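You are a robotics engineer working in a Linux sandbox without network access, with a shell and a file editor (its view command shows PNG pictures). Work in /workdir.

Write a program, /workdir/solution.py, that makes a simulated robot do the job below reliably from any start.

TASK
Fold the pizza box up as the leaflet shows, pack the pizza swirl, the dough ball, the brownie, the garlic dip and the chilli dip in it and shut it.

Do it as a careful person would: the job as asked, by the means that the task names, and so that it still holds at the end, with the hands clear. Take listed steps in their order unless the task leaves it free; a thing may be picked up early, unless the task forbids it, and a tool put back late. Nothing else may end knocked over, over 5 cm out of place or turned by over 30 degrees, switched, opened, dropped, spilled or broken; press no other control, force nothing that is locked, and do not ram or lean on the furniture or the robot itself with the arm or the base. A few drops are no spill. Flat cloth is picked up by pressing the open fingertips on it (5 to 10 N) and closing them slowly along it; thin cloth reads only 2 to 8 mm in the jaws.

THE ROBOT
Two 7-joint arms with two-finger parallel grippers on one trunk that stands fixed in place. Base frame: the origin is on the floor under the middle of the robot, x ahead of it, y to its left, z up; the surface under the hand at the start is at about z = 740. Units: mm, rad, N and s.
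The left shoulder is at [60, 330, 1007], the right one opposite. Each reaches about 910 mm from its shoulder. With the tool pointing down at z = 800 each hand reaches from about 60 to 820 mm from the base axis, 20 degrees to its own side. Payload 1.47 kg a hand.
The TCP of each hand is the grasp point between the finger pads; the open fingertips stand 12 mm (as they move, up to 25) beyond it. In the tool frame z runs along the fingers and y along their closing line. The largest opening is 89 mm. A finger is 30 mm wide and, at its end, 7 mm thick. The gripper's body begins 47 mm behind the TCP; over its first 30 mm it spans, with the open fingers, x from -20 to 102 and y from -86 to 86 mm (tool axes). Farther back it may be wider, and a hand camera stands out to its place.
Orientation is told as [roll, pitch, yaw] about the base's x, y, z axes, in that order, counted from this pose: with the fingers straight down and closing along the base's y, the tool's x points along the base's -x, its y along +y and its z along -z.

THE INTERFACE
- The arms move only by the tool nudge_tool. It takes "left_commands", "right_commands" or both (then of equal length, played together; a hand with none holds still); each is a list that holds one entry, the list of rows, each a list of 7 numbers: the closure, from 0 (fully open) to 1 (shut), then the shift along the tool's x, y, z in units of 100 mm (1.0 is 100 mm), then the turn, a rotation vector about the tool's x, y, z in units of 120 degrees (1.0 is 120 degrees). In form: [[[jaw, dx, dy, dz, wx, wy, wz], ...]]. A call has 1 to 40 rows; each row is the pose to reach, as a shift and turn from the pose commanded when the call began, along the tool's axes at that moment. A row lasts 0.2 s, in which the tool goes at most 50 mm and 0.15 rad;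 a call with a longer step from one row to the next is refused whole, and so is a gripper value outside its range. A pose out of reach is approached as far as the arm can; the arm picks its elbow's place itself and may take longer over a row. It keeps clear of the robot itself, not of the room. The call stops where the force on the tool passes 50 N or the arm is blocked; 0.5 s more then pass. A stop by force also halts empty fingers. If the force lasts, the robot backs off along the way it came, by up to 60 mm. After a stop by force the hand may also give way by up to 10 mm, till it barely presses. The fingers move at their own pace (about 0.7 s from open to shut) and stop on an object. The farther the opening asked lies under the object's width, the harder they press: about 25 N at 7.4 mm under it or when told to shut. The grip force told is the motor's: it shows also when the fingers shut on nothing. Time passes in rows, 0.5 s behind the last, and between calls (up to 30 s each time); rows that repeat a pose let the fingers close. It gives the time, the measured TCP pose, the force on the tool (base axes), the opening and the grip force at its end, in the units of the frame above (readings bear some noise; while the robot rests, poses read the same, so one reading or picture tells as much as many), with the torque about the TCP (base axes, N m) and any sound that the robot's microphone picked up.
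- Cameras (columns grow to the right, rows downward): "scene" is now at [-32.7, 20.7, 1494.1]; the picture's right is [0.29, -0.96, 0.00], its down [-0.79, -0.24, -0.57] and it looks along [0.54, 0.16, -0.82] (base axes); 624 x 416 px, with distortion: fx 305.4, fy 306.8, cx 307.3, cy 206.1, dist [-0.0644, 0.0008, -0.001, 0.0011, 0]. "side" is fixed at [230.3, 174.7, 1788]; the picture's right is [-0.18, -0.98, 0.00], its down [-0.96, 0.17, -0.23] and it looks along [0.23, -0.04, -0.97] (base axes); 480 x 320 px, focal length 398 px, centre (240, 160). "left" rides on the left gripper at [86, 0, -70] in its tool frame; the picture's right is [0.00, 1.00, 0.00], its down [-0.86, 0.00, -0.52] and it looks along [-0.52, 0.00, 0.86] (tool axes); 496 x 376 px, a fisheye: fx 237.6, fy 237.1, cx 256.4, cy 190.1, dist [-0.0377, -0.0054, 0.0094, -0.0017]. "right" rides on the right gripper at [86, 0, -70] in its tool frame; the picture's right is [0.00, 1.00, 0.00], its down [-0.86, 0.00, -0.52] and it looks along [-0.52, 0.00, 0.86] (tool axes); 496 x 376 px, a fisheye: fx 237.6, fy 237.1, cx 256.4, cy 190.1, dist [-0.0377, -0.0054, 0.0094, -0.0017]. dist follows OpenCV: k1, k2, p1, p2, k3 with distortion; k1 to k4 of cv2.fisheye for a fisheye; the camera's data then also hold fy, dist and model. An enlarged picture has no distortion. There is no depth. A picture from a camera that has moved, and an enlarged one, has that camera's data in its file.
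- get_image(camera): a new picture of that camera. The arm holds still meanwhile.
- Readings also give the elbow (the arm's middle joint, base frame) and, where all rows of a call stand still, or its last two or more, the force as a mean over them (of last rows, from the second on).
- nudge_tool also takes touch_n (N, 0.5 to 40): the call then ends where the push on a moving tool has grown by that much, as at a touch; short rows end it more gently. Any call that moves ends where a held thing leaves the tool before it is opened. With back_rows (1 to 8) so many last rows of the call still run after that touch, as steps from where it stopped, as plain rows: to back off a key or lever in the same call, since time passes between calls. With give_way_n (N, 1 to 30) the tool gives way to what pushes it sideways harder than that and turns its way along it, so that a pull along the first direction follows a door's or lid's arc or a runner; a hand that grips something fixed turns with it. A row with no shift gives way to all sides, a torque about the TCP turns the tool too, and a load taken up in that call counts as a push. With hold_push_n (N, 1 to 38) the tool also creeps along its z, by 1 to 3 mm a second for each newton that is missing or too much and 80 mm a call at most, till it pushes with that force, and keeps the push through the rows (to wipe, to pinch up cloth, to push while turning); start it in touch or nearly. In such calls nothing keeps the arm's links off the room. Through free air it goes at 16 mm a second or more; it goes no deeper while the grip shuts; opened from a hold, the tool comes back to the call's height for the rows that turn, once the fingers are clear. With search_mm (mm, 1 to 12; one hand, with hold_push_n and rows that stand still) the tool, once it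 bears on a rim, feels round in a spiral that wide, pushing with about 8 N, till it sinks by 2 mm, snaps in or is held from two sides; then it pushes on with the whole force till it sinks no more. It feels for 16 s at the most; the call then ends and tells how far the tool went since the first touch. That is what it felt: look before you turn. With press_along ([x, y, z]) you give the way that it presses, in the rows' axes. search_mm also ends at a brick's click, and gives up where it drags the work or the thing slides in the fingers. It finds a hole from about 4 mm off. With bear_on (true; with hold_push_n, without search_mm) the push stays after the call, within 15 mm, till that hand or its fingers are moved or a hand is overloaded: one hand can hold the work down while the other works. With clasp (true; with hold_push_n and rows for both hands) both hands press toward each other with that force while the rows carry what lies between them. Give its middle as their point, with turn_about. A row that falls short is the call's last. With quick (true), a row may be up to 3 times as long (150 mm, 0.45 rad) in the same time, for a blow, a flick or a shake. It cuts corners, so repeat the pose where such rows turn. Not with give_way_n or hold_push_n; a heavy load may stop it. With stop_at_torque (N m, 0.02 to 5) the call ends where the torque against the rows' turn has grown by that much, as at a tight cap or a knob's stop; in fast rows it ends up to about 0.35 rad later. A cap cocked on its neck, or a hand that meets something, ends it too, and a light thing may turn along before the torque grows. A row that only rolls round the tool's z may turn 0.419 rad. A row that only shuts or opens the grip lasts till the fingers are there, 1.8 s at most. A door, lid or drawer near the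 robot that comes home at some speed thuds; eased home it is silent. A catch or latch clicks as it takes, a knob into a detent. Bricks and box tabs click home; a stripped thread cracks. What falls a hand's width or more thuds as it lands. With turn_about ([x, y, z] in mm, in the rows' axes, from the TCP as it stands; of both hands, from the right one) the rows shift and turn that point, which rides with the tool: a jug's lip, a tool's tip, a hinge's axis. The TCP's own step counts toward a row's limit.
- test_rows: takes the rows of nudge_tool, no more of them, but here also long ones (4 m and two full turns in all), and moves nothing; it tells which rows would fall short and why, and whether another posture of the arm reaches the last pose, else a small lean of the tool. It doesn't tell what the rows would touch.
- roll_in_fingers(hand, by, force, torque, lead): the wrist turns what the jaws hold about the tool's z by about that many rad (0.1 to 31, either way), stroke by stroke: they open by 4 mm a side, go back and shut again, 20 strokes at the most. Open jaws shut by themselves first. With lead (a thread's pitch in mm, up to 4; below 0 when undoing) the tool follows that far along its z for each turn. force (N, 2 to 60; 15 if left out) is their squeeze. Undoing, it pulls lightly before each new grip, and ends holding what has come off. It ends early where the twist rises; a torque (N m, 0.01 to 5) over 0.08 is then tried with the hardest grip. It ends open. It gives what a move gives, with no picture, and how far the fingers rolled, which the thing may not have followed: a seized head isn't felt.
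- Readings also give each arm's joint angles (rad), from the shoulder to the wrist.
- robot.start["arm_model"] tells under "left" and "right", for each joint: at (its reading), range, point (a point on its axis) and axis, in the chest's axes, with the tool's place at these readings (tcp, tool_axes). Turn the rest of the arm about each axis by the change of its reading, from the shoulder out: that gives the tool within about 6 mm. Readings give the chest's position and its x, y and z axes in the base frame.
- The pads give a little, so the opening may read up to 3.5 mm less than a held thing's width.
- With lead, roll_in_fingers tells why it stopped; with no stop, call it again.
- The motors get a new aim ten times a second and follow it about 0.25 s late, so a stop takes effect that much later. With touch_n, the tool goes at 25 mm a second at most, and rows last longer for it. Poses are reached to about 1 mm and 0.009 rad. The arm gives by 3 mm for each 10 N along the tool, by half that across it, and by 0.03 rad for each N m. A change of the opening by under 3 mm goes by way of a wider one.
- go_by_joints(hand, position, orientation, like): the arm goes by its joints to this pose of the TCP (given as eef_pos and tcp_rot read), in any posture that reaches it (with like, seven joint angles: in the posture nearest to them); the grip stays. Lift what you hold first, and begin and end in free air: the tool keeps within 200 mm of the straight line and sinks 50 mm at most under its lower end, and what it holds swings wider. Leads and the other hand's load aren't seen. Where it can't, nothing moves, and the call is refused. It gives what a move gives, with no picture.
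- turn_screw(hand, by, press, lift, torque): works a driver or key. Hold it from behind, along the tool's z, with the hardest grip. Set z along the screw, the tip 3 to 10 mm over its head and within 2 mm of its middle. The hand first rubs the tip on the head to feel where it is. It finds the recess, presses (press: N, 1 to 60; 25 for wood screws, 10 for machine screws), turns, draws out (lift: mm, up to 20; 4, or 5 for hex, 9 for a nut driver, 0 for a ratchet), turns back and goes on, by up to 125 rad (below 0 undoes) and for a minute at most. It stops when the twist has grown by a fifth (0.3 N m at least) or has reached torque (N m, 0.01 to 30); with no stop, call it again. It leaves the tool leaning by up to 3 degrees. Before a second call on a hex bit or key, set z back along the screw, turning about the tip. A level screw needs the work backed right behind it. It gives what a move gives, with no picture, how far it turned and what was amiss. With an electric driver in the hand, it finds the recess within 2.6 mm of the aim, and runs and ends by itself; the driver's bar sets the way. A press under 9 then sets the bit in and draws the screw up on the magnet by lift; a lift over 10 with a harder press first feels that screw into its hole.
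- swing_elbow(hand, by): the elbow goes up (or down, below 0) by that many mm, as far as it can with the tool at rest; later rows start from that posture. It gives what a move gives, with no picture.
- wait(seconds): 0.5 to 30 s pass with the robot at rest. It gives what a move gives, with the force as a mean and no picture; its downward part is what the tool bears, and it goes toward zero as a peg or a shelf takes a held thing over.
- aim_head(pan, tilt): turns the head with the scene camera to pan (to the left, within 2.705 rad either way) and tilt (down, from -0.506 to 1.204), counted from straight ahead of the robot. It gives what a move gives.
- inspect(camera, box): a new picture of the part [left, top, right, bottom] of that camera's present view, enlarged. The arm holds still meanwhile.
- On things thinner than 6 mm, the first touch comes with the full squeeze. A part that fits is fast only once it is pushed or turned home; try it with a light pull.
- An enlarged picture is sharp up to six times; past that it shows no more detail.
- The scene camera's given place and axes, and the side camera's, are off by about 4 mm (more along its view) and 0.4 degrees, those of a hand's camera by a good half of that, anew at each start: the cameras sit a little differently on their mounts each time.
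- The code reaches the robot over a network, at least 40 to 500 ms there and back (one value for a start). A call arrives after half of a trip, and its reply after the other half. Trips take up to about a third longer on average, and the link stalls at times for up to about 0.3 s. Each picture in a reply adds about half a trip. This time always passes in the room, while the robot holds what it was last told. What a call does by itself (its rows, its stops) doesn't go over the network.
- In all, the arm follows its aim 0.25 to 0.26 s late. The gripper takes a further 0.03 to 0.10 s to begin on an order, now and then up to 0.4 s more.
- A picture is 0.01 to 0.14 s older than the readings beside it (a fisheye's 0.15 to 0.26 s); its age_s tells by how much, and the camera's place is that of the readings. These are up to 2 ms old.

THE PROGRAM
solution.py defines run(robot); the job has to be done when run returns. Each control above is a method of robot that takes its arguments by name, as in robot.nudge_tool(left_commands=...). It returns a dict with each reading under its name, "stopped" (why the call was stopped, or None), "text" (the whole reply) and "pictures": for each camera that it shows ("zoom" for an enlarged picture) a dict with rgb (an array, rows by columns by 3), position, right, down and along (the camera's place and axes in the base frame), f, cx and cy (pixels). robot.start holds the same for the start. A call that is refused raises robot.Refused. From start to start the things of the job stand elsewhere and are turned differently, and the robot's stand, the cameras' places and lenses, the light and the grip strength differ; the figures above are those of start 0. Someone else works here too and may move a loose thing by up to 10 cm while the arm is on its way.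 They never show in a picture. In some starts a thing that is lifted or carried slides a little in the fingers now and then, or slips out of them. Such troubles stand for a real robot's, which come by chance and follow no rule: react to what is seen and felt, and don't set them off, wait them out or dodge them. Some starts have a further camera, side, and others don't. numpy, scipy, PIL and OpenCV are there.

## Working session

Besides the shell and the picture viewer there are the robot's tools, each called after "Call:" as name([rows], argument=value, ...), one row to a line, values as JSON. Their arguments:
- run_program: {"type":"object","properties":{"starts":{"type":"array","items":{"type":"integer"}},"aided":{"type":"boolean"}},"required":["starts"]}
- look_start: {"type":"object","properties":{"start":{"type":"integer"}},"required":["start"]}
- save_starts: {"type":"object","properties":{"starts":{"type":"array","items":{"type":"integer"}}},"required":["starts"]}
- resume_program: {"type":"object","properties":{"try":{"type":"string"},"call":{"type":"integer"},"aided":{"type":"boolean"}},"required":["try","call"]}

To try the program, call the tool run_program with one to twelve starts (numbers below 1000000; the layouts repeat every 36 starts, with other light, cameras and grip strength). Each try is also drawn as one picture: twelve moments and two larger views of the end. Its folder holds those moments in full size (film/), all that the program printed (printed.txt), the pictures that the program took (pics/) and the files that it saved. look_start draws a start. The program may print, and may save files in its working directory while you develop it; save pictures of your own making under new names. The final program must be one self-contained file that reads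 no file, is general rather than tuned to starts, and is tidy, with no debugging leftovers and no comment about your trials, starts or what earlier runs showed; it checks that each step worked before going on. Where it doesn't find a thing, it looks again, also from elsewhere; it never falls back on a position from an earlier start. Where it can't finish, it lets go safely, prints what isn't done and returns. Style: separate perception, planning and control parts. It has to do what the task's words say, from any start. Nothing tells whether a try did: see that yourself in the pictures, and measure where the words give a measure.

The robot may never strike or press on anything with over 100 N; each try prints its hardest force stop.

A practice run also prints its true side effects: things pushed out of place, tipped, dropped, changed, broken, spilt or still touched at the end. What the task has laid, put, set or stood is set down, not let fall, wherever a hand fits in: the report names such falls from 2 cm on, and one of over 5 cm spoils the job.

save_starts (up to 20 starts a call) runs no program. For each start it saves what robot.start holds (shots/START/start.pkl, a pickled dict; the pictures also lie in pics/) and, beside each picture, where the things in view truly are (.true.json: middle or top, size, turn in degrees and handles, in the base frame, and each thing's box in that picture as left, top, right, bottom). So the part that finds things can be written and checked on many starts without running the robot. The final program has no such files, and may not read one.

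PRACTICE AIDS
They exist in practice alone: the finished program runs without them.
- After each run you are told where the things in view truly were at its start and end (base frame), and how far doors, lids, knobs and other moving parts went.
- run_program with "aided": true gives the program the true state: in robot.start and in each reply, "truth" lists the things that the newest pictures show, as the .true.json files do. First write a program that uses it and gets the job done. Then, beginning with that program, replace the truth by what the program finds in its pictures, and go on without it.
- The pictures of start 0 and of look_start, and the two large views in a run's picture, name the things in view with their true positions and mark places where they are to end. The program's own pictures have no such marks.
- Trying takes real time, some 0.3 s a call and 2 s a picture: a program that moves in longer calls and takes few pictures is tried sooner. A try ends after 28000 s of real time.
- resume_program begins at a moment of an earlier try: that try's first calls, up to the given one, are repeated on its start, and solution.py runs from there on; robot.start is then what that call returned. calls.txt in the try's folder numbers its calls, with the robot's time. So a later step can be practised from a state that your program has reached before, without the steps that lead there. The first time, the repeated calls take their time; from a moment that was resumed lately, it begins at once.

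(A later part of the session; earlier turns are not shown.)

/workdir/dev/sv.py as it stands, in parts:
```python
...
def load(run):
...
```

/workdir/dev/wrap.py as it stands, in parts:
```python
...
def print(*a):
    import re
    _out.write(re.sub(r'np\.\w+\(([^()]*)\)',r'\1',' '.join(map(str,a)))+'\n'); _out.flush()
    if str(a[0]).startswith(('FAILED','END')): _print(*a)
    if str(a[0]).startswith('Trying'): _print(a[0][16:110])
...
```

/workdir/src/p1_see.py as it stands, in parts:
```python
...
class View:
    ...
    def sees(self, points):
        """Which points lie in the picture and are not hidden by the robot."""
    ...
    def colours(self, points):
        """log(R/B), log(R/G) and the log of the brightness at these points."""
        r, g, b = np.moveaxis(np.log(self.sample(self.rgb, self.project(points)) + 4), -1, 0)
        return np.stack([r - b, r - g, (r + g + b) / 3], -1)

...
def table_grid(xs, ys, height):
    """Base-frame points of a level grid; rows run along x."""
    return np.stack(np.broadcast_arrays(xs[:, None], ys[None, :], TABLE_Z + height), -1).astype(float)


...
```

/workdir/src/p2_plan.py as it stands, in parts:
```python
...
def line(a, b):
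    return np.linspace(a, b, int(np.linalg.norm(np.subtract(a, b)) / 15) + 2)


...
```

```bash
cd /workdir; cat src/p4_job.py
```

```text
# =============================================================================================
# The job
# =============================================================================================

Step = namedtuple("Step", "words needs action")

ATTEMPTS = 5


class Job:
    """The steps in the leaflet's order, each checked before the next begins."""

    def __init__(self, robot):
        self.robot = robot
        self.arms = {hand: ArmModel(robot.start, hand) for hand in HANDS}
        self.eyes = Eyes(robot, self.arms)
        self.hands = Hands(robot, self.arms, self.eyes)
        self.attempt, self.holding, self.lifted, self.locked = 0, None, set(), False
        self.sightings, self.packed = {}, []

    def steps(self):
        def folding(crease, *needs):
            return Step(f"fold up the {crease.name}", crease_needs(crease, *needs), partial(self.fold, crease))

        return [
            Step("find the blank", None, self.survey),
            Step("get the blank out from under the cloth", None, self.free_blank),
            folding(FAR_SIDE, PANELS, 60, 150),
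            folding(NEAR_SIDE, PANELS, 50),
            *(Step(f"fold in the {name}", ear_needs(name), partial(self.fold_ear, name)) for name in EARS),
            Step("fold up the front wall", front_needs(), self.raise_front),
            Step("lock the front wall over the ears", None, self.lock_front),
            Step("get the lid's edge off the table", crease_needs(FLAP, TRAY, 42), self.lift_flap),
            Step("fold up the back wall", crease_needs(BACK_WALL, TRAY, 42), self.fold_back),
            folding(FAR_WING, TRAY, 58),
            folding(FLAP, TRAY, 42),
            folding(NEAR_WING, TRAY, 45),
            *(Step(f"pack the {name}", packing_needs(), partial(self.pack, name)) for name in FOODS),
            Step("shut the lid", packing_needs(), self.shut)]

    def perform(self, step, later):
        """Does a step. After a setback it backs out, looks, and begins the step again."""
        self.hands.misses = 0
        for self.attempt in range(ATTEMPTS):
            try:
                if self.attempt:
                    self.back_out()
                    if self.eyes.room:
                        self.look()
                if step.needs:
                    self.make_room([s.needs for s in (step, *later) if s.needs])
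                self.hands.mind_elbows()
                return step.action()
            except Trouble as trouble:
                if self.attempt == ATTEMPTS - 1:
                    raise
                print(f"Trying again to {step.words}: {trouble}")

    def back_out(self):
        """Sets down what is carried and takes both hands off the work."""
        hands = self.hands
        for hand in HANDS:
            hands.take_aim(hand, loaded=True)
        if hands.carrying:
            hands.set_down()
        hands.mind_elbows()
        for hand in hands.free():
            hands.back_out(hand)
        self.release()

    # ---- Looking ----

    def in_box_frame(self, p):
        """A pose that is given in base axes."""
        frame = self.eyes.frame
        return pose(frame.from_base(p[:3] + TABLE_Z * Z), p[3] - frame.yaw, vec(*p[4:6], 0) @ frame.axes, p[6])

    def survey(self):
        """Finds the blank, then views it with each hand from two opposite sides to calibrate the cameras."""
        eyes = self.eyes
        views = eyes.find_blank()
        for pan in (0.3, -0.3, 0.9):
            if views is None:
                self.robot.aim_head(pan=pan, tilt=0.95)
                views = eyes.find_blank()
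        if views is None:
            raise Trouble("no flat pizza box is in sight")
        x, y = np.clip(eyes.frame.x - 30, 380, 520), np.clip(eyes.frame.y, 50, 220)
        for yaw in (-90, -180, -270):
            self.hands.move(rest=1, **{hand: [self.in_box_frame(pose((x, y + dy, 210), yaw, opening=FULL_OPENING))]
                                       for hand, dy in (("left", 190), ("right", -230))})
            views += [eyes.view(camera) for camera in (HANDS + ("scene",))]
        if not eyes.calibrate(views + eyes.box_views(())):
            raise Trouble("the pictures of the blank do not agree")

    def look(self):
        """Measures where the box is; if that fails, looks again with the hands raised."""
        hands = self.hands
        views = self.eyes.locate(hands.free(), held=bool(hands.pressing))
        if views is None:
            hands.move(rest=1, **{hand: [changed(hands.aimed(hand), height=190)] for hand in hands.free()})
            views = self.eyes.locate()
        if views is None:
            raise Trouble("the box is not where it can be seen")
        return views

    def hover(self, **spots):
        """Brings hands over the free box, and makes sure that it is still there."""
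        self.hands.travel(**{hand: changed(spot, height=max(spot[2], 90)) for hand, spot in spots.items()})
        self.hands.mind_elbows()
        before = self.eyes.frame
        self.look()
        if self.eyes.frame.gap(before) > 25:
            raise Trouble("the box has moved")

    def check_angle(self, name, least, lowest=0):
        seen = self.eyes.angle_range(self.look(), name, lowest)
        print('   angle', name, seen)
        if seen[0] < least:
            raise Trouble(f"the {name} does not stay up")

    # ---- Placing and holding the box ----

    def make_room(self, needs):
        """Slides the box if its place does not suit the first of these needs."""
        eyes, hands = self.eyes, self.hands

        def spare(frame):
            return leeway(eyes.room, self.arms, needs[0], frame.origin[None], frame.yaw, hands.misses)[0]

        if spare(eyes.frame) > -7:
            return
        goal = choose_place(eyes.room, self.arms, needs, eyes.frame, hands.misses)
        print('   place', round(spare(eyes.frame)), vec(goal.x, goal.y, goal.yaw), round(spare(goal)))
        if spare(eyes.frame) > spare(goal) - 6:
            return
        self.release()
        for tolerance in (14, 18, 30):
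            if self.locked:
                hands.travel(right=CLEAR_OF_LID)
                self.hover(left=changed(PULL_GRIP, opening=36))
                hands.pull(goal)
            else:
                self.hover(**DRAG_SPOTS)
                hands.drag(goal)
            eyes.frame = goal
            self.look()
            if eyes.frame.gap(goal) < tolerance and (tolerance > 20 or spare(eyes.frame) > min(0, spare(goal)) - 5):
                return
        raise Trouble("the box does not slide")

    def free_blank(self):
        """Where a cloth lies on the lid, the right hand keeps it in its place while the left draws the blank out."""
        hands, eyes = self.hands, self.eyes
        cloth = cloth_on_lid(eyes.room)
        if cloth is None:
            return
        wide, pinch = gathering(cloth)
        ahead = room_ahead(eyes.room, eyes.frame)
        held = changed(pinch, shift=7 * Z)
        drawn = changed(held, shift=-max(0, pinch[1] + 450 - ahead) * Y)
        print('   cloth', len(cloth), wide, pinch, ahead, drawn)
        self.hover(left=DRAG_SPOTS["left"], right=wide)
        hands.hold_down("left", DRAG_SPOTS["left"], 12 * Z)
        hands.move(right=[changed(wide, height=35)])
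        hands.move(step=4, touch=5, right=[wide])
        print('     down', hands.measured('right', 1), hands.force('right'))
        hands.move(step=8, rest=3, right=[pinch])
        hands.move(step=8, right=[held])
        print('     pinched', hands.opening('right'), hands.force('right'))
        hands.let_go("left")
        hands.drag(Frame(*eyes.frame.to_base(ahead * Y)[:2], eyes.frame.yaw), ["left"], 18)
        hands.hold_down("left", changed(DRAG_SPOTS["left"], shift=ahead * Y), 12 * Z)
        hands.move(step=8, right=[drawn])
        eyes.view('scene'); eyes.view('right')
        hands.move(step=8, right=[changed(held, shift=-max(0, pinch[1] + 410 - ahead) * Y)])
        hands.move(step=10, right=[changed(hands.aimed("right"), opening=35)])
        hands.move(step=15, right=[changed(hands.aimed("right"), height=110)])
        self.release()
        self.survey()
        if cloth_on_lid(eyes.room) is not None:
            raise Trouble("the cloth still lies on the lid")

    def hold(self, hold, toward=0 * Z, aside=None):
        """Has a hand press the card down, and lean on it `toward` the other hand so that it will not slide."""
        hands = self.hands
        if self.holding is not hold:
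            self.release()
            hands.travel(**{OTHER[hold.hand]: hold.aside if aside is None else aside})
            way = lid_arc(range(55, 4, -10)) if hold is LID_BY_LEFT else [changed(hold.spot, shift=25 * Z)]
            self.hover(**{hold.hand: way[0]})
            self.holding, self.eyes.lid_down = hold, hold is LID_BY_LEFT
            hands.move(step=10 if hold is LID_BY_LEFT else 30, **{hold.hand: way})
        hands.hold_down(hold.hand, hold.spot, hold.force * Z - 6 * toward)

    def release(self):
        hands, pressing = self.hands, list(self.hands.pressing)
        if self.eyes.lid_down:
            hands.travel(right=CLEAR_OF_LID)
        hands.let_go(*pressing)
        if self.eyes.lid_down:
            hands.move(step=6, left=lid_arc(range(8, 57, 8)))
        elif pressing:
            hands.move(**{hand: [changed(hands.aimed(hand), height=95)] for hand in pressing})
        self.holding, self.eyes.lid_down = None, False

    # ---- Folding ----

    def lift(self, crease, angles=(8, 20, 34, 48)):
        """Holds the card and gets a panel's edge off the table, pressing harder after each slip."""
        eyes = self.eyes
        self.hold(crease.hold, crease.out)
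        if crease.name in self.lifted:
            self.look()
            self.hands.travel(**{crease.hand: crease.beside(12, 25)})
            return
        self.hands.travel(**{crease.hand: crease.beside(8, 90, 6)})
        self.look()
        overhangs = eyes.room.inland(eyes.frame.to_base(crease.hinge + crease.length * crease.out)) < 0
        eyes.mark({crease.name: 20})
        reached = self.hands.lift_edge(crease, angles, 13 + min(self.attempt, 3), overhangs)
        if reached is None or reached >= angles[-2]:
            self.lifted.add(crease.name)
        if reached != angles[-1]:
            raise Trouble(f"the {crease.name}'s edge is not on the pad")

    def check_lifted(self, crease, name, least):
        """Looks whether a fold has taken; if not, the panel counts as flat again."""
        self.lifted.discard(crease.name)
        self.check_angle(name, least)

    def fold(self, crease):
        self.lift(crease)
        resistance = self.hands.bend_over(crease, crease.over + min(3 * self.attempt, 6))
        self.eyes.mark({crease.name: 0.66 * crease.over - 10})
        print('   resistance', round(resistance, 1))
        self.check_lifted(crease, crease.name, crease.least)

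    def fold_ear(self, name):
        hands, hand = self.hands, OTHER[EARS[name].hand]
        down, inward, out = ear_path(name)
        self.hold(EARS[name])
        hands.travel(85, **{hand: down[0]})
        hands.move(step=25, **{hand: down[1:]})
        hands.move(step=8, rest=2, **{hand: inward})
        hands.wait(5)
        print('   resistance', round(np.linalg.norm(hands.force(hand, mean=True)), 1))
        hands.move(step=15, **{hand: out})
        self.eyes.mark({name: 88})
        self.check_angle(name, -12, lowest=-50)

    def raise_front(self):
        hands = self.hands
        self.lift(INNER_WALL, (8, 20, 34, 46, 57))
        under, up, away = front_raise_path()
        hands.move(step=8, left=under)
        self.eyes.mark({"front wall": 42, "wall top": 10, "inner wall": 14})
        hands.move(step=8, rest=2, left=up)
        hands.move(step=12, left=away)
        self.check_lifted(INNER_WALL, "front wall", 20)

    def lock_front(self):
        """The left hand rolls the inner wall over and keeps it there; the right presses the tabs into their slots."""
        hands = self.hands
        catch, roll = front_roll_path()
        self.hold(TRAY_BY_RIGHT, 0.5 * Y)
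        hands.travel(75, left=catch[0])
        hands.move(step=8, rest=1, left=catch[1:])
        hands.move(step=4, left=roll)
        for _ in range(4):
            hands.move(step=3, rest=6, left=FRONT_SQUEEZING)
            if hands.opening("left") < 12:
                break
        else:
            raise Trouble("the inner wall does not go down")
        hands.move(step=4, left=[ROUND_FRONT_WALL])
        self.release()
        hands.travel(right=changed(ON_FRONT_WALL, shift=12 * Z))
        hands.hold_down("right", ON_FRONT_WALL, 34 * Z)
        for drop in (6, 11, 16):
            print('   seat', drop, hands.measured('right')[:3].round(1), hands.force('right').round(1), hands.force('left').round(1), hands.opening('left'), hands.clicks)
            if hands.clicks < 2:
                hands.move(step=2, rest=3, left=[changed(ROUND_FRONT_WALL, shift=-drop * Z)])
                hands.press("right", 34 * Z)
        hands.let_go("right")
        hands.move(right=[changed(ON_FRONT_WALL, height=75), changed(ON_FRONT_WALL, (-20, -60, 130))])
        hands.move(step=15, left=[changed(ROUND_FRONT_WALL, opening=40), changed(ROUND_FRONT_WALL, height=90, opening=40)])
        hands.move(left=[pose((0, 190, 130), -180, opening=60)])
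        if hands.clicks < 2:
            raise Trouble("the tabs did not click into their slots")
        self.eyes.mark({"front wall": 90, "wall top": 86, "inner wall": 94, "far side": 89, "near side": 89,
                        "far front ear": 90, "near front ear": 90}, firm=True)
        self.check_angle("front wall", 76)
        self.locked = True

    def lift_flap(self):
        """Bends the flap up a little, so that a pad gets under the lid."""
        self.lift(FLAP)

    def fold_back(self):
        """Raises the back wall by the lid, and lays it back as far as it will go."""
        hands, eyes, crease = self.hands, self.eyes, BACK_WALL
        self.hold(crease.hold, aside=CLEAR_OF_LID)
        hands.travel(right=FLAP.beside(12, 90))
        self.look()
        hands.move(step=25, right=[FLAP.beside(12, 25)])
        hands.move(step=8, right=[FLAP.beside(9, 5), FLAP.beside(-5, 5), FLAP.beside(-10, 12), crease.behind(12)])
        eyes.mark({"back wall": 22, "lid": 7})
        hands.move(step=16, rest=10, right=crease.sweep(16, crease.over))
        hands.move(step=20, right=crease.sweep(crease.over, 22) + [changed(crease.behind(22), shift=-45 * Y)])
        self.check_angle("back wall", 10)

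    # ---- Packing ----

    def notice(self, views, around, radius):
        """Notes the foods that these pictures show near a base-frame point, and gives their names."""
        found = {name: find_food(views, self.eyes.tints, name, around, radius) for name in FOODS if name not in self.packed}
        self.sightings.update({name: sighting for name, sighting in found.items() if sighting})
        return [name for name in found if found[name]]

    def grasp_for(self, name):
        frame = self.eyes.frame
        obstacles = [(s.point, FOODS[n].length / 2) for n, s in self.sightings.items() if n != name]
        obstacles += [(point, 5) for point in frame.to_base(TRAY_WALLS)]
        return choose_grasp(name, self.sightings[name], self.arms["left"].shoulder, obstacles, self.eyes.room.wall)

    def over_food(self, name, grasp, height):
        return self.in_box_frame(gripping((*self.sightings[name].point[:2], height), grasp.yaw, grasp.tilt, grasp.width + 20))

    def search_food(self, name):
        """Looks for a food from above, from one place after the other."""
        eyes = self.eyes
        for x, y in ((430, eyes.room.wall - 200), (600, eyes.room.wall - 200), (eyes.frame.x - 50, eyes.frame.y)):
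            self.hands.travel(left=self.in_box_frame(pose((x, y, 190), -180, opening=FULL_OPENING)))
            self.hands.wait(0.5)
            if name in self.notice([eyes.view("left"), eyes.view("scene")], vec(x + 60, y + 60), 280):
                return
        raise Trouble(f"the {name} is not to be seen")

    def spot_food(self, name):
        """Brings the left hand over a food, till a picture from there shows it where it was expected."""
        for _ in range(4):
            if name not in self.sightings:
                self.search_food(name)
            self.hands.travel(left=self.over_food(name, self.grasp_for(name), 100))
            self.hands.wait(0.5)
            view, expected = self.eyes.view("left"), self.sightings.pop(name).point
            self.notice([view], expected, 130)
            sighting = find_food([view], self.eyes.tints, name, expected, 30)
            if sighting:
                self.sightings[name] = sighting
                return view
        raise Trouble(f"the {name} is not where it was seen")

    def pick(self, name, view):
        """Feels for the ground beside a food and grips it just above that."""
        hands, grasp = self.hands, self.grasp_for(name)
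        hands.travel(left=self.over_food(name, grasp, 48))
        hands.move(step=4, touch=2.5, left=[self.over_food(name, grasp, -2)])
        ground = hands.measured("left")[2] - 15 * sin(abs(grasp.tilt))
        print('   pick', name, self.sightings[name], grasp, round(ground, 1))
        sighting = find_food([view], self.eyes.tints, name, self.sightings[name].point, 10, ground)
        if ground > BOARD + 9 or sighting is None:
            raise Trouble(f"the fingers came down on the {name}")
        self.sightings[name] = sighting
        grip = self.over_food(name, grasp, hands.measured("left")[2] + 5)
        hands.move(left=[grip])
        hands.move(step=5, rest=4, left=[changed(grip, opening=grasp.width - 5.5)])
        print('     grip', hands.opening('left'), hands.reading["left_finger_force"], hands.force('left').round(1))
        if hands.reading["left_finger_force"] < 3:
            raise Trouble(f"the {name} is not between the fingers")
        hands.carrying = True
        return grasp

    def lies_well(self, name):
        return fits_in_box(name, *self.eyes.frame.from_base(self.sightings[name].point)[:2], self.contents())

    def contents(self):
        return {name: self.eyes.frame.from_base(self.sightings[name].point)[:2] for name in self.packed}

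    def pack(self, name):
        hands, eyes = self.hands, self.eyes
        self.release()
        view = self.spot_food(name)
        if not self.lies_well(name):
            grasp = self.pick(name, view)
            grip, contents = hands.aimed("left"), self.contents()
            hands.move(step=10, left=[changed(grip, shift=15 * Z)])
            hands.move(step=25, left=[changed(grip, height=CARRY_HEIGHT)])
            slot = gripping((*choose_slot(name, contents), CARRY_HEIGHT), -180, grasp.tilt, grip[6])
            hands.move(step=25, left=[slot])
            before = eyes.frame
            self.look()
            self.sightings.update({n: self.sightings[n]._replace(point=eyes.frame.to_base(before.from_base(self.sightings[n].point)))
                                   for n in self.packed})
            hands.move(step=25, left=[slot])
            hands.move(step=12, left=[changed(slot, height=42)])
            hands.set_down()
            hands.travel(left=pose((-50, 0, 130), -180, opening=FULL_OPENING))
            self.look()
            del self.sightings[name]
            sighting = find_food([eyes.view("left")], eyes.tints, name, eyes.frame.origin, 95, CARD)
            print('     in box', sighting and (eyes.frame.from_base(sighting.point).round(), round(sighting.score, 2)))
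            if sighting is None:
                raise Trouble(f"the {name} does not show in the box")
            self.sightings[name] = sighting
            if not self.lies_well(name):
                raise Trouble(f"the {name} lies in the lid's way")
        self.packed.append(name)

    # ---- Shutting ----

    def shut(self):
        """The right hand brings the lid over; the left steadies the box, tucks the flap in and presses the lid home."""
        hands, eyes = self.hands, self.eyes
        hands.travel(250 if "lid" in self.lifted else 90, left=pose((0, 135, 90), -180, (0, 45)))
        views = self.look()
        start = 66 if "lid" in self.lifted else max(eyes.angle_range(views, "back wall", highest=80)[0] - 4, 8)
        hands.move(step=15, left=[BEFORE_FRONT_WALL, changed(BEFORE_FRONT_WALL, (0, 102.5, 38))])
        hands.travel(170, right=changed(under_lid(start), shift=-45 * Y + 10 * Z))
        self.lifted.add("lid")
        eyes.mark({"back wall": 50, "lid": 50})
        hands.move(step=15, right=[under_lid(a) for a in np.linspace(start, 90, 10)])
        hands.move(step=10, rest=1, right=LID_LOWERING)
        hands.move(step=15, left=[BEFORE_FRONT_WALL, pose((0, 150, 125), -180, (0, 50), 30)])
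        hands.move(step=15, left=[changed(on_flap(25, 62, 23, 50), shift=(0, 12, 12))])
        hands.move(step=4, left=FLAP_TUCKING + LID_PRESSING[:2])
        hands.move(step=4, left=LID_PRESSING[2:])
        hands.move(step=3, touch=6, left=[on_lid_end(48, 52, 12)])
        height = hands.measured("left", pad=1)[2]
        print('   press', height, hands.force('left').round(1))
        hands.move(step=15, right=OFF_LID)
        hands.move(step=10, left=[on_lid_end(80, 52, 12), on_lid_end(110, 52, 12)])
        hands.move(left=[pose((0, 190, 150), -180, opening=FULL_OPENING)])
        if height > SHUT_HEIGHT + 4:
            raise Trouble("the lid does not go down")
        hands.wait(3)
        eyes.mark({"back wall": 88, "lid": 93, "flap": 87, "far wing": 95, "near wing": 95})
        views = self.look()
        print('   shut', eyes.angle_range(views, "lid", highest=100), eyes.angle_range(views, "flap", highest=100))
        if eyes.angle_range(views, "lid", highest=100)[0] < 84:
            raise Trouble("the lid does not stay down")


def run(robot):
    job = Job(robot)
    steps = job.steps()
    for i, step in enumerate(steps):
        try:
            job.perform(step, steps[i + 1:])
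        except (Trouble, robot.Refused) as trouble:
            print(f"Could not {step.words}: {trouble}")
            print("Not done: " + "; ".join(s.words for s in steps[i:]))
            with suppress(Trouble, robot.Refused):
                job.back_out()
            return
    print("The box is folded, packed and shut.")
```

```bash
cd /workdir; sed -n 105,160p src/p1_see.py; cat dev/sv.py; cat dev/rect2.py; cat dev/wrap.py; cat dev/build.py
```

```text
                for v in views]
    best = (-np.inf, guess)
    for yaw in yaws:
        frame, score = Frame(guess.x, guess.y, yaw), 0
        for view, seen in zip(views, evidence):
            shape = np.zeros((int(2 * half / step) + 1,) * 2, np.float32)
            for name, panel in PANELS.items():
                points = frame.to_base(placed(places, name, panel.rim + CARD * Z))
                drop = np.maximum(view.position[2] - points[:, 2:], 20)
                shadow = view.position + (points - view.position) * (view.position[2] - TABLE_Z - CARD) / drop
                cells = (shadow - frame.origin + half)[:, 1::-1] / step
                cv2.fillPoly(shape, [np.round(cells).astype(np.int32)], 1)
            score = score + cv2.matchTemplate(seen, 2 * shape - cv2.dilate(shape, np.ones((11, 11))), cv2.TM_CCORR)
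        i, j = np.unravel_index(np.argmax(score), score.shape)
        if score[i, j] > best[0]:
            best = (score[i, j], Frame(xs[i] + half, ys[j] + half, yaw))
    return best[1]


Edges = namedtuple("Edges", "view points normals pixels weights expected")


def match_edges(view, frame, angles, firm, gate):
    """Finds in the picture the outline of the firm panels, within `gate` mm of where it is expected."""
    places, cardness = folded(angles), view.cardness(frame)
    low, high, outer, ahead = (np.concatenate([placed(places, n, offset(PANELS[n])) for n in firm]) for offset in (
        lambda p: p.rim, lambda p: p.rim + CARD * Z, lambda p: p.rim + p.normal,
        lambda p: p.rim + np.cross(Z, p.normal)))
    at_low, at_high, at_outer, at_ahead = (view.project(frame.to_base(p)) for p in (low, high, outer, ahead))
    normals = unit(at_ahead - at_low)[:, ::-1] * (1, -1)
    normals *= np.sign(np.sum(normals * (at_outer - at_low), 1))[:, None]
    upper = (np.sum(normals * (at_high - at_low), 1) > 0)[:, None]
    points, pixels = np.where(upper, high, low), np.where(upper, at_high, at_low)
    scale = view.pixels_per_mm(frame.to_base(points))
    span = np.maximum(2.5 * scale, 2.0)

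    def along(image, offsets):
        return view.sample(image, pixels[:, None] + normals[:, None] * offsets[..., None])

    loose = view.silhouette(frame, angles, [n for n in PANELS if n not in firm])
    clear = view.sample(cv2.distanceTransform(255 - loose, cv2.DIST_L2, 3), pixels) > 10 * scale
    keep = along(view.silhouette(frame, angles, firm), span[:, None] * vec(0.7, 1.5, 3)).max(1) < 128
    keep &= clear & view.sees(frame.to_base(points))
    offsets = np.maximum(gate * scale, 1.5)[:, None] * np.linspace(-1, 1, 25)
    level = along(cardness, offsets) - 0.5
    falls = (level[:, :-1] > 0) & (level[:, 1:] <= 0)
    falls &= (along(cardness, offsets - span[:, None]) > 0.65)[:, :-1]
    falls &= (along(cardness, offsets + span[:, None]) < 0.35)[:, 1:]
    i, k = np.arange(len(points)), np.argmin(np.where(falls, np.abs(offsets[:, :-1]), np.inf), 1)
    share = level[i, k] / np.maximum(level[i, k] - level[i, k + 1], 1e-6)
    found = pixels + normals * (offsets[i, k] + share * (offsets[i, k + 1] - offsets[i, k]))[:, None]
    ok = keep & falls.any(1)
    return Edges(view, points[ok], normals[ok], found[ok], 1 / np.hypot(0.4, 0.5 * scale[ok]), keep.sum())


def fit_box(views, angles, firm, guess, calibrate=False):
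import sys,pickle,numpy as np,cv2,glob
src=''.join(open('/workdir/src/'+f).read() for f in('p0_model.py','p1_see.py','p2_plan.py'));exec(src)
def load(run):
    out=[]
    for S in pickle.load(open(f'/workdir/runs/{run}/survey.pkl','rb')):
        vs=[]
        for d in S['views']:
            v=View.__new__(View); v.__dict__=d
            v.rgb=cv2.GaussianBlur(v.data["rgb"].astype(np.float32),(0,0),0.7); v.warmth=(v.rgb[...,0]-v.rgb[...,2])/(v.rgb.sum(-1)+15); vs.append(v)
        out.append((vs,Frame(*S['frame']),S['tints'],S['room']))
    return out
import sys,pickle,numpy as np,cv2
src=''.join(open('/workdir/src/'+f).read() for f in('p0_model.py','p1_see.py','p2_plan.py'));exec(src)
import zlib
def rect(run,step=1):
    st=pickle.loads(zlib.decompress(open(f'/workdir/runs/{run}/state_{step}.bin','rb').read()))
    return st
tiles=[]
for run in sys.argv[1:]:
    st=rect(run); s=run.split('start')[1]
    start=pickle.load(open(f'/workdir/shots/{s}/start.pkl','rb'))
    arms={h:ArmModel(start,h) for h in HANDS}
    v=View('scene',start['pictures']['scene'],start,arms,{'scene':np.zeros(6)})
    xs,ys=np.arange(900,150,-2.0),np.arange(760,-520,-2.0)
    g=table_grid(xs,ys,5)
    im=np.clip(v.sample(v.rgb,v.project(g))*1.5,0,255).astype(np.uint8)[...,::-1].copy()
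    r=Room.__new__(Room); r.__dict__=st['room']
    m=(r.clearance(g)<=0).astype(np.uint8)
    cs,_=cv2.findContours(m,cv2.RETR_LIST,cv2.CHAIN_APPROX_NONE); cv2.drawContours(im,cs,-1,(0,0,255),1)
    f=Frame(*st['frame'])
    for p in PANELS.values():
        q=f.to_base(np.c_[p.outline,np.zeros(len(p.outline))]); cv2.polylines(im,[np.c_[(760-q[:,1])/2,(900-q[:,0])/2].round().astype(np.int32)],True,(0,255,0),1)
    cv2.line(im,(int((760-r.wall)/2),0),(int((760-r.wall)/2),400),(255,0,0),1)
    cv2.putText(im,run,(5,15),0,.5,(255,255,255)); tiles.append(im)
while len(tiles)%2: tiles.append(tiles[0]*0)
cv2.imwrite('/workdir/v.png',np.vstack([np.hstack(tiles[i:i+2]) for i in range(0,len(tiles),2)]))


# ================= development wrapper =================
import pickle, base64, zlib, traceback, time as _time
np.set_printoptions(precision=1, suppress=True, linewidth=220)
SHORT={'left side':'Fs','right side':'Ns','left front ear':'Ffe','right front ear':'Nfe','left back ear':'Fbe','right back ear':'Nbe','front wall':'f1','wall top':'f2','inner wall':'f3','back wall':'k1','lid':'k2','lid flap':'k3','left lid wing':'Fw','right lid wing':'Nw'}
_print=print; _out=open('out.txt','w')
def print(*a):
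    import re
    _out.write(re.sub(r'np\.\w+\(([^()]*)\)',r'\1',' '.join(map(str,a)))+'\n'); _out.flush()
    if str(a[0]).startswith(('FAILED','END')): _print(*a)
    if str(a[0]).startswith('Trying'): _print(a[0][16:110])
class Spy:
    def __init__(s, robot, n=0):
        s._r=robot; s.n=n; s.start=robot.start; s.Refused=robot.Refused; s.T={}; s.job=None; s.log=open('calls_log.txt','w'); s.t=robot.start['t']; s.note(robot.start)
    def note(s,r):
        s.t=r.get('t',s.t)
        for t in r.get('truth') or []: s.T[t['name'].replace('pizza box ','')]=t
    def angles(s):
        return ' '.join('%s=%.0f'%(v,s.T[k]['now']) for k,v in SHORT.items() if k in s.T and abs(s.T[k]['now'])>.7)
    def __getattr__(s,name):
        f=getattr(s._r,name)
        def call(**k):
            try: r=f(**k)
            except s.Refused as e:
                print('REFUSED',name,e); raise
            s.n+=1; s.note(r)
            if name in('nudge_tool','wait','go_by_joints','swing_elbow'):
                who=traceback.extract_stack()[:-1]; who='>'.join(f.name for f in who if f.name not in('run','send','<lambda>','<module>','<genexpr>','_run_module_as_main','_run_code','run_path','_run_module_code','move'))[-60:]
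                o='%d t=%.0f %s'%(s.n,s.t,who)
                if s.job:
                    H=s.job.hands; old=H.reading; H.reading=r
                    for h in HANDS:
                        if h+'_commands' in k or h in H.pressing:
                            m=H.measured(h); o+=' | %s%s n%d %s y%.0f l%s w%.1f F%s'%(h[0].upper(),'' if h+'_commands' in k else '(still)',len(k.get(h+'_commands',[[]])[0]),m[:3],m[3],m[4:6].round(),m[6],H.force(h))+' e%d,%d,%d'%tuple(r[h+'_elbow'])
                    H.reading=old
                notes=[l for l in r['text'].split('\n') if any(w in l for w in('out of reach','heard','leant','stopped','short'))]
                o+=' '+s.angles() if r.get('truth') else ''
                s.log.write(o+''.join('\n      ! '+l[:260] for l in notes)+'\n'); s.log.flush()
                for l in notes:
                    if 'out of reach' in l or 'leant' in l or 'thud' in l: print('   !!',s.n,who[-30:],l[:200])
            return r
        return call
_locate=Eyes.locate; LOOKS=[]
def locate(self,*a,**k):
    old=self.frame; v=_locate(self,*a,**k); s=self.robot; f=self.frame; b=s.T.get('pizza box')
    o='  look#%d t=%.0f %s moved %s'%(s.n,s.t,vec(f.x,f.y,f.yaw) if v else 'FAILED',vec(f.x-old.x,f.y-old.y,f.yaw-old.yaw))
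    if b: o+=' err %s tilt %s %s'%(vec(f.x-b['centre'][0],f.y-b['centre'][1],wrap(f.yaw-b['yaw']-180)),b['tilt'],s.angles())
    print(o); s.log.write(o+'\n')
    import hashlib,copy
    LOOKS.append(dict(n=s.n,reading={k:x for k,x in self.reading.items() if k!='pictures'},frame=(f.x,f.y,f.yaw),angles=dict(self.angles),firm=list(self.firm),mounts=copy.deepcopy(self.mounts),truth=copy.deepcopy(s.T),
        views=[(x.camera,hashlib.md5(np.ascontiguousarray(x.data['rgb']).tobytes()).hexdigest()) for x in v or []]))
    pickle.dump(LOOKS,open('looks.pkl','wb'))
    return v
Eyes.locate=locate
_calibrate=Eyes.calibrate; SURVEYS=[]
def calibrate(self,views):
    ok=_calibrate(self,views); s=self.robot
    SURVEYS.append(dict(views=[dict(v.__dict__,rgb=None,warmth=None) for v in views],frame=(self.frame.x,self.frame.y,self.frame.yaw),room=self.room and self.room.__dict__,tints=self.tints))
    pickle.dump(SURVEYS,open('survey.pkl','wb'))
    print('   survey',ok,vec(*SURVEYS[-1]['frame']),self.room and (self.room.wall,self.room.edge,len(self.room.on_blank)),{k:[round(x) for x in v['centre']] for k,v in s.T.items() if 'cloth' in k or 'towel' in k})
    return ok
Eyes.calibrate=calibrate
def snapshot(job,spy,i):
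    e,h=job.eyes,job.hands
    plain=lambda o,skip:{k:v for k,v in o.__dict__.items() if k not in skip}
    d=dict(step=i,n=spy.n,arms={k:a.__dict__ for k,a in job.arms.items()},eyes=plain(e,('robot','arms','frame','room','scene','reading')),frame=(e.frame.x,e.frame.y,e.frame.yaw),room=e.room and e.room.__dict__,
           hands=plain(h,('robot','arms','eyes','reading')),holding=next((k for k,v in globals().items() if v is job.holding and isinstance(v,Hold)),None),sightings={k:tuple(v) for k,v in job.sightings.items()},job=plain(job,('robot','arms','eyes','hands','sightings','holding')),reading={k:v for k,v in h.reading.items() if k not in('pictures',)})
    open('state_%d.bin'%i,'wb').write(zlib.compress(pickle.dumps(d)))
def run(robot):
    st=STATE and min((pickle.loads(zlib.decompress(base64.b64decode(x))) for x in STATE),key=lambda d:abs(d['reading']['t']-robot.start['t']))
    if st and isinstance(st['hands']['pressing'],set): st['hands']['pressing']={h:33*Z for h in st['hands']['pressing']}
    spy=Spy(robot,st['n'] if st else 0); first=0
    if st:
        class A(ArmModel):
            def __init__(s,start,hand): s.__dict__.update(st['arms'][hand])
        globals()['ArmModel']=A; spy.start=st['reading']
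    job=Job(spy); spy.job=job
    if st:
        first=st['step']; job.eyes.__dict__.update(st['eyes']); job.eyes.frame=Frame(*st['frame']); job.hands.__dict__.update(st['hands']); job.__dict__.update(st['job']); job.holding=globals().get(st['holding']); job.sightings={k:Sighting(*v) for k,v in st['sightings'].items()}
        job.eyes.room=Room.__new__(Room); job.eyes.room.__dict__=st['room']; job.eyes.view('scene')
    t0=_time.time()
    try:
        steps=job.steps()
        for i,step in enumerate(steps):
            if i<first: continue
            if i>first or not st: snapshot(job,spy,i)
            if first<STOP<=i: break
            print('== %d %s (call %d, t=%.0f, real %.0f)'%(i,step.words,spy.n,spy.t,_time.time()-t0)); spy.log.write('== %d %s\n'%(i,step.words))
            job.perform(step,steps[i+1:])
        print('END t=%.0f'%spy.t,spy.angles())
    except Exception as e:
        print('FAILED call',spy.n,repr(e)[:300],'@',' > '.join('%s:%d'%(f.name,f.lineno) for f in traceback.extract_tb(e.__traceback__)[1:]),spy.angles())
        for c in('scene','left','right'): job.eyes.view(c)
        with suppress(Trouble): job.back_out()
"""build.py [stop=N] [from=RUN:STEP] [final] [extra=FILE]"""
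import sys,base64,pickle,zlib,glob
a=dict((x.split('=')+[1])[:2] for x in sys.argv[1:])
src=''.join(open(f'/workdir/src/{n}.py').read() for n in('p0_model','p1_see','p2_plan','p3_ctl','p4_job'))
if 'final' not in a:
    st=None
    if 'from' in a:
        st=[]
        for item in a['from'].split(','):
            r,k=item.split(':'); f=f'/workdir/runs/{r}/state_{k}.bin'; b=open(f,'rb').read(); st.append(base64.b64encode(b).decode())
            print(f,'resume at call',pickle.loads(zlib.decompress(b))['n'])
    src+=open('/workdir/dev/wrap.py').read()+f'\nSTOP={a.get("stop",99)}\nSTATE={st!r}\n'
    if 'extra' in a: src+=open(a['extra']).read()
open('/workdir/solution.py','w').write(src); compile(src,'s','exec'); print(len(src.split('\n')),'lines')
```

```bash
cd /workdir; cat > dev/w1.py <<'E'
exec(open('/workdir/dev/sv.py').read())
rows=[]
for s in (34,32,19,13):
    vs,f,t,room=load(f'068_start{s}')[0]
    L=[v for v in vs if v.camera=='left']
    print(s,len(L),room['wall'],room['edge'],f.x,f.y)
    ims=[np.clip(v.data['rgb']*1.0,0,255).astype(np.uint8)[...,::-1] for v in L[1:]]
    rows.append(np.hstack(ims))
cv2.imwrite('/workdir/v.png',np.vstack(rows))
E
python dev/w1.py
```

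```text
34 4 530.0 288.0 551.0540871137432 251.72653700317932
32 4 450.0 188.0 482.52359931012313 163.3134688911079
19 4 652.0 292.0 617.6021132595301 191.17244393734927
13 4 604.0 188.0 413.31244337193317 50.57067746288696
```

View /workdir/v.png

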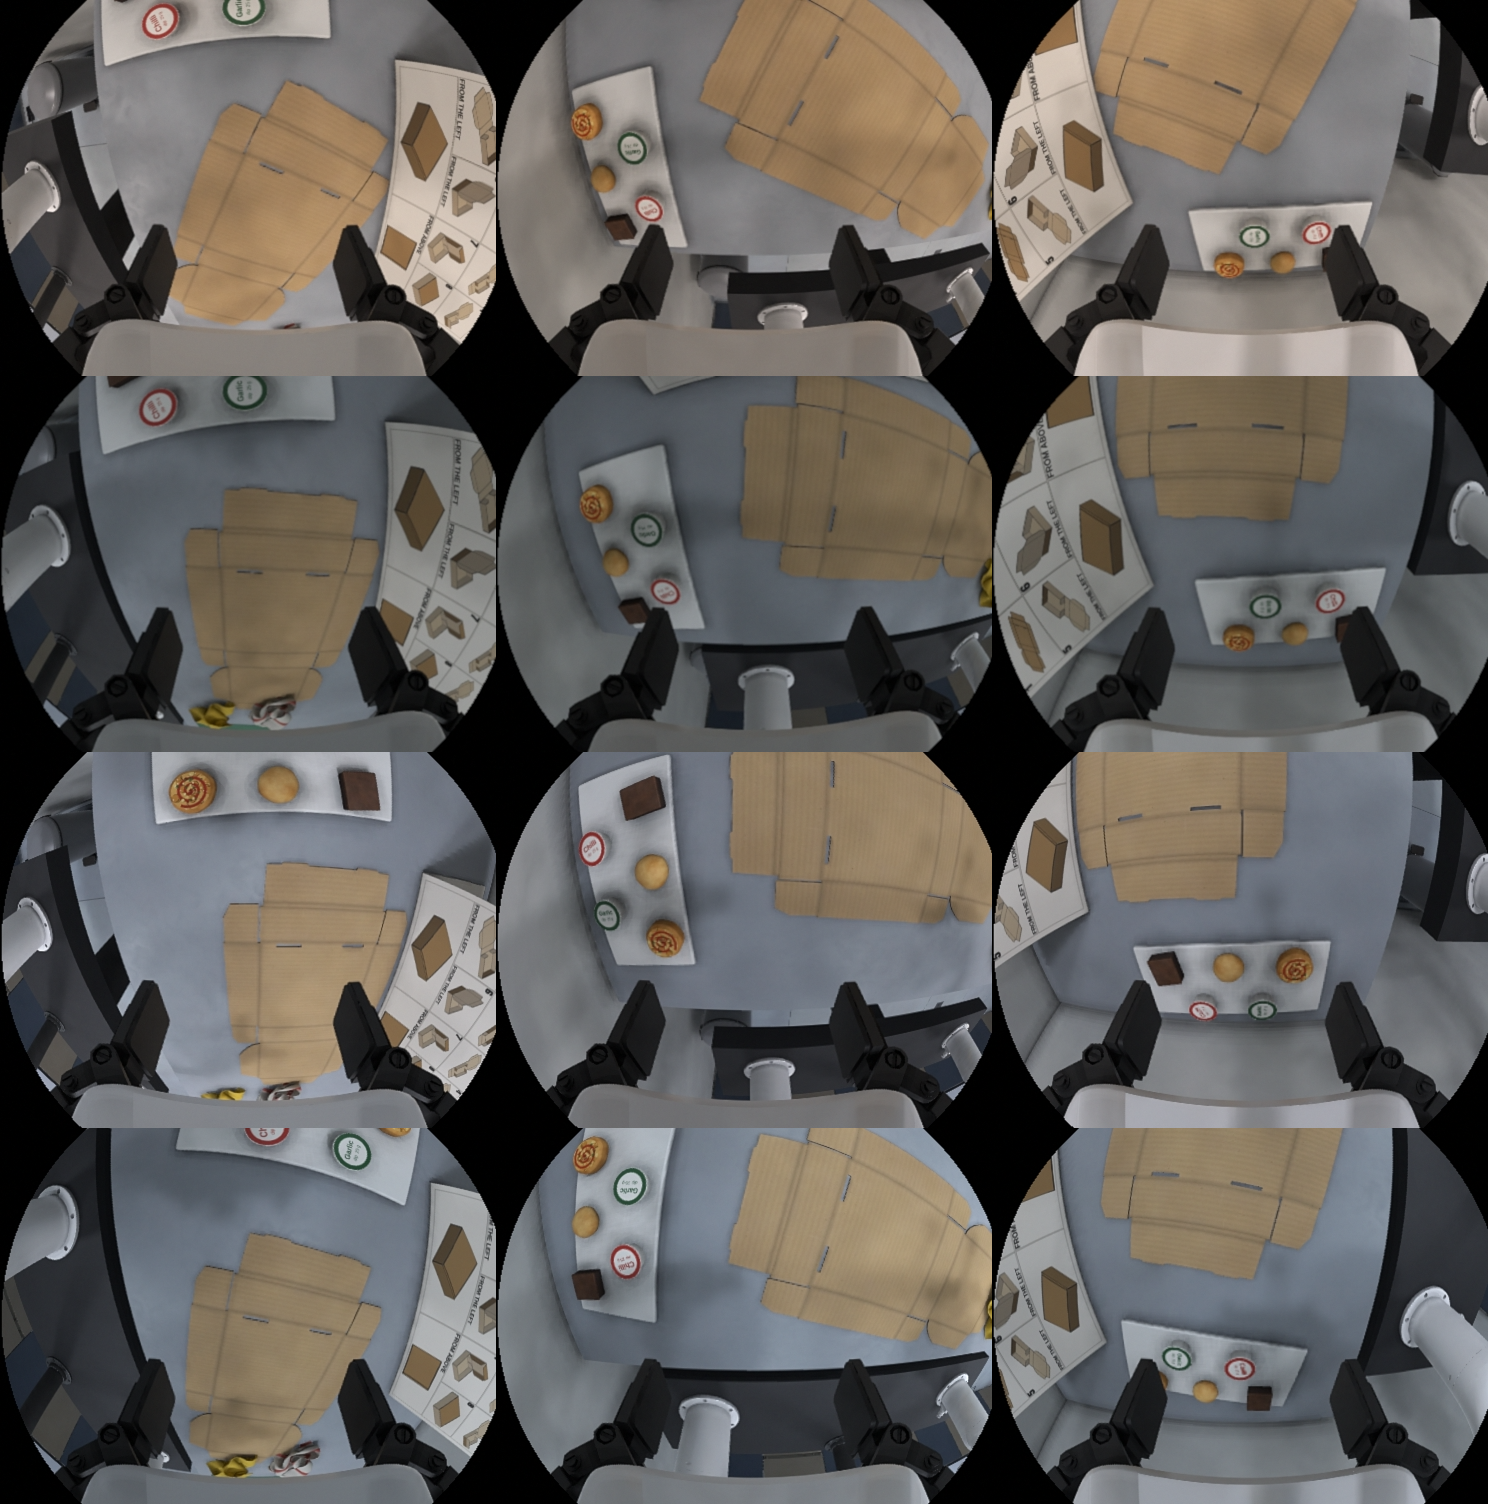

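```bash
cd /workdir; cat > dev/w2.py <<'E'
exec(open('/workdir/dev/sv.py').read())
tiles=[]
for s in (34,32,19,13,21,26):
  for vs,f,t,room in load(f'068_start{s}'):
    ys=np.arange(400,900,2.0); grid=table_grid(room['edge']+np.arange(30,500,8.0),ys,0)
    im=np.zeros((160,1000,3),np.uint8)
    for k,v in enumerate([v for v in vs if v.camera=='left'][1:]):
        hidden=~v.sees(grid); c=v.colours(grid)-t['left']
        m=hidden|(hidden.mean(0)>.7)
        light=np.ma.median(np.ma.array(c[...,2],mask=m),axis=0); warm=np.ma.median(np.ma.array(c[...,0],mask=m),axis=0)
        for i in range(len(ys)):
            if not np.ma.is_masked(light[i]):
                cv2.circle(im,(i*4,int(80-70*light[i])),1,[(255,0,0),(0,255,0),(255,255,255)][k],-1)
                if k==2: cv2.circle(im,(i*4,int(140-400*warm[i])),1,(0,0,255),-1)
    for y in range(400,900,50): cv2.putText(im,str(y),((y-400)*2,158),0,.35,(200,200,200)); cv2.line(im,((y-400)*2,140),((y-400)*2,150),(200,200,200))
    cv2.putText(im,f'{s} {room["wall"]}',(5,15),0,.5,(0,255,255)); tiles.append(im)
while len(tiles)%2: tiles.append(tiles[0]*0)
cv2.imwrite('/workdir/v.png',np.vstack([np.hstack(tiles[i:i+2]) for i in range(0,len(tiles),2)]))
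E
python dev/w2.py
```

```text
(no output)
```

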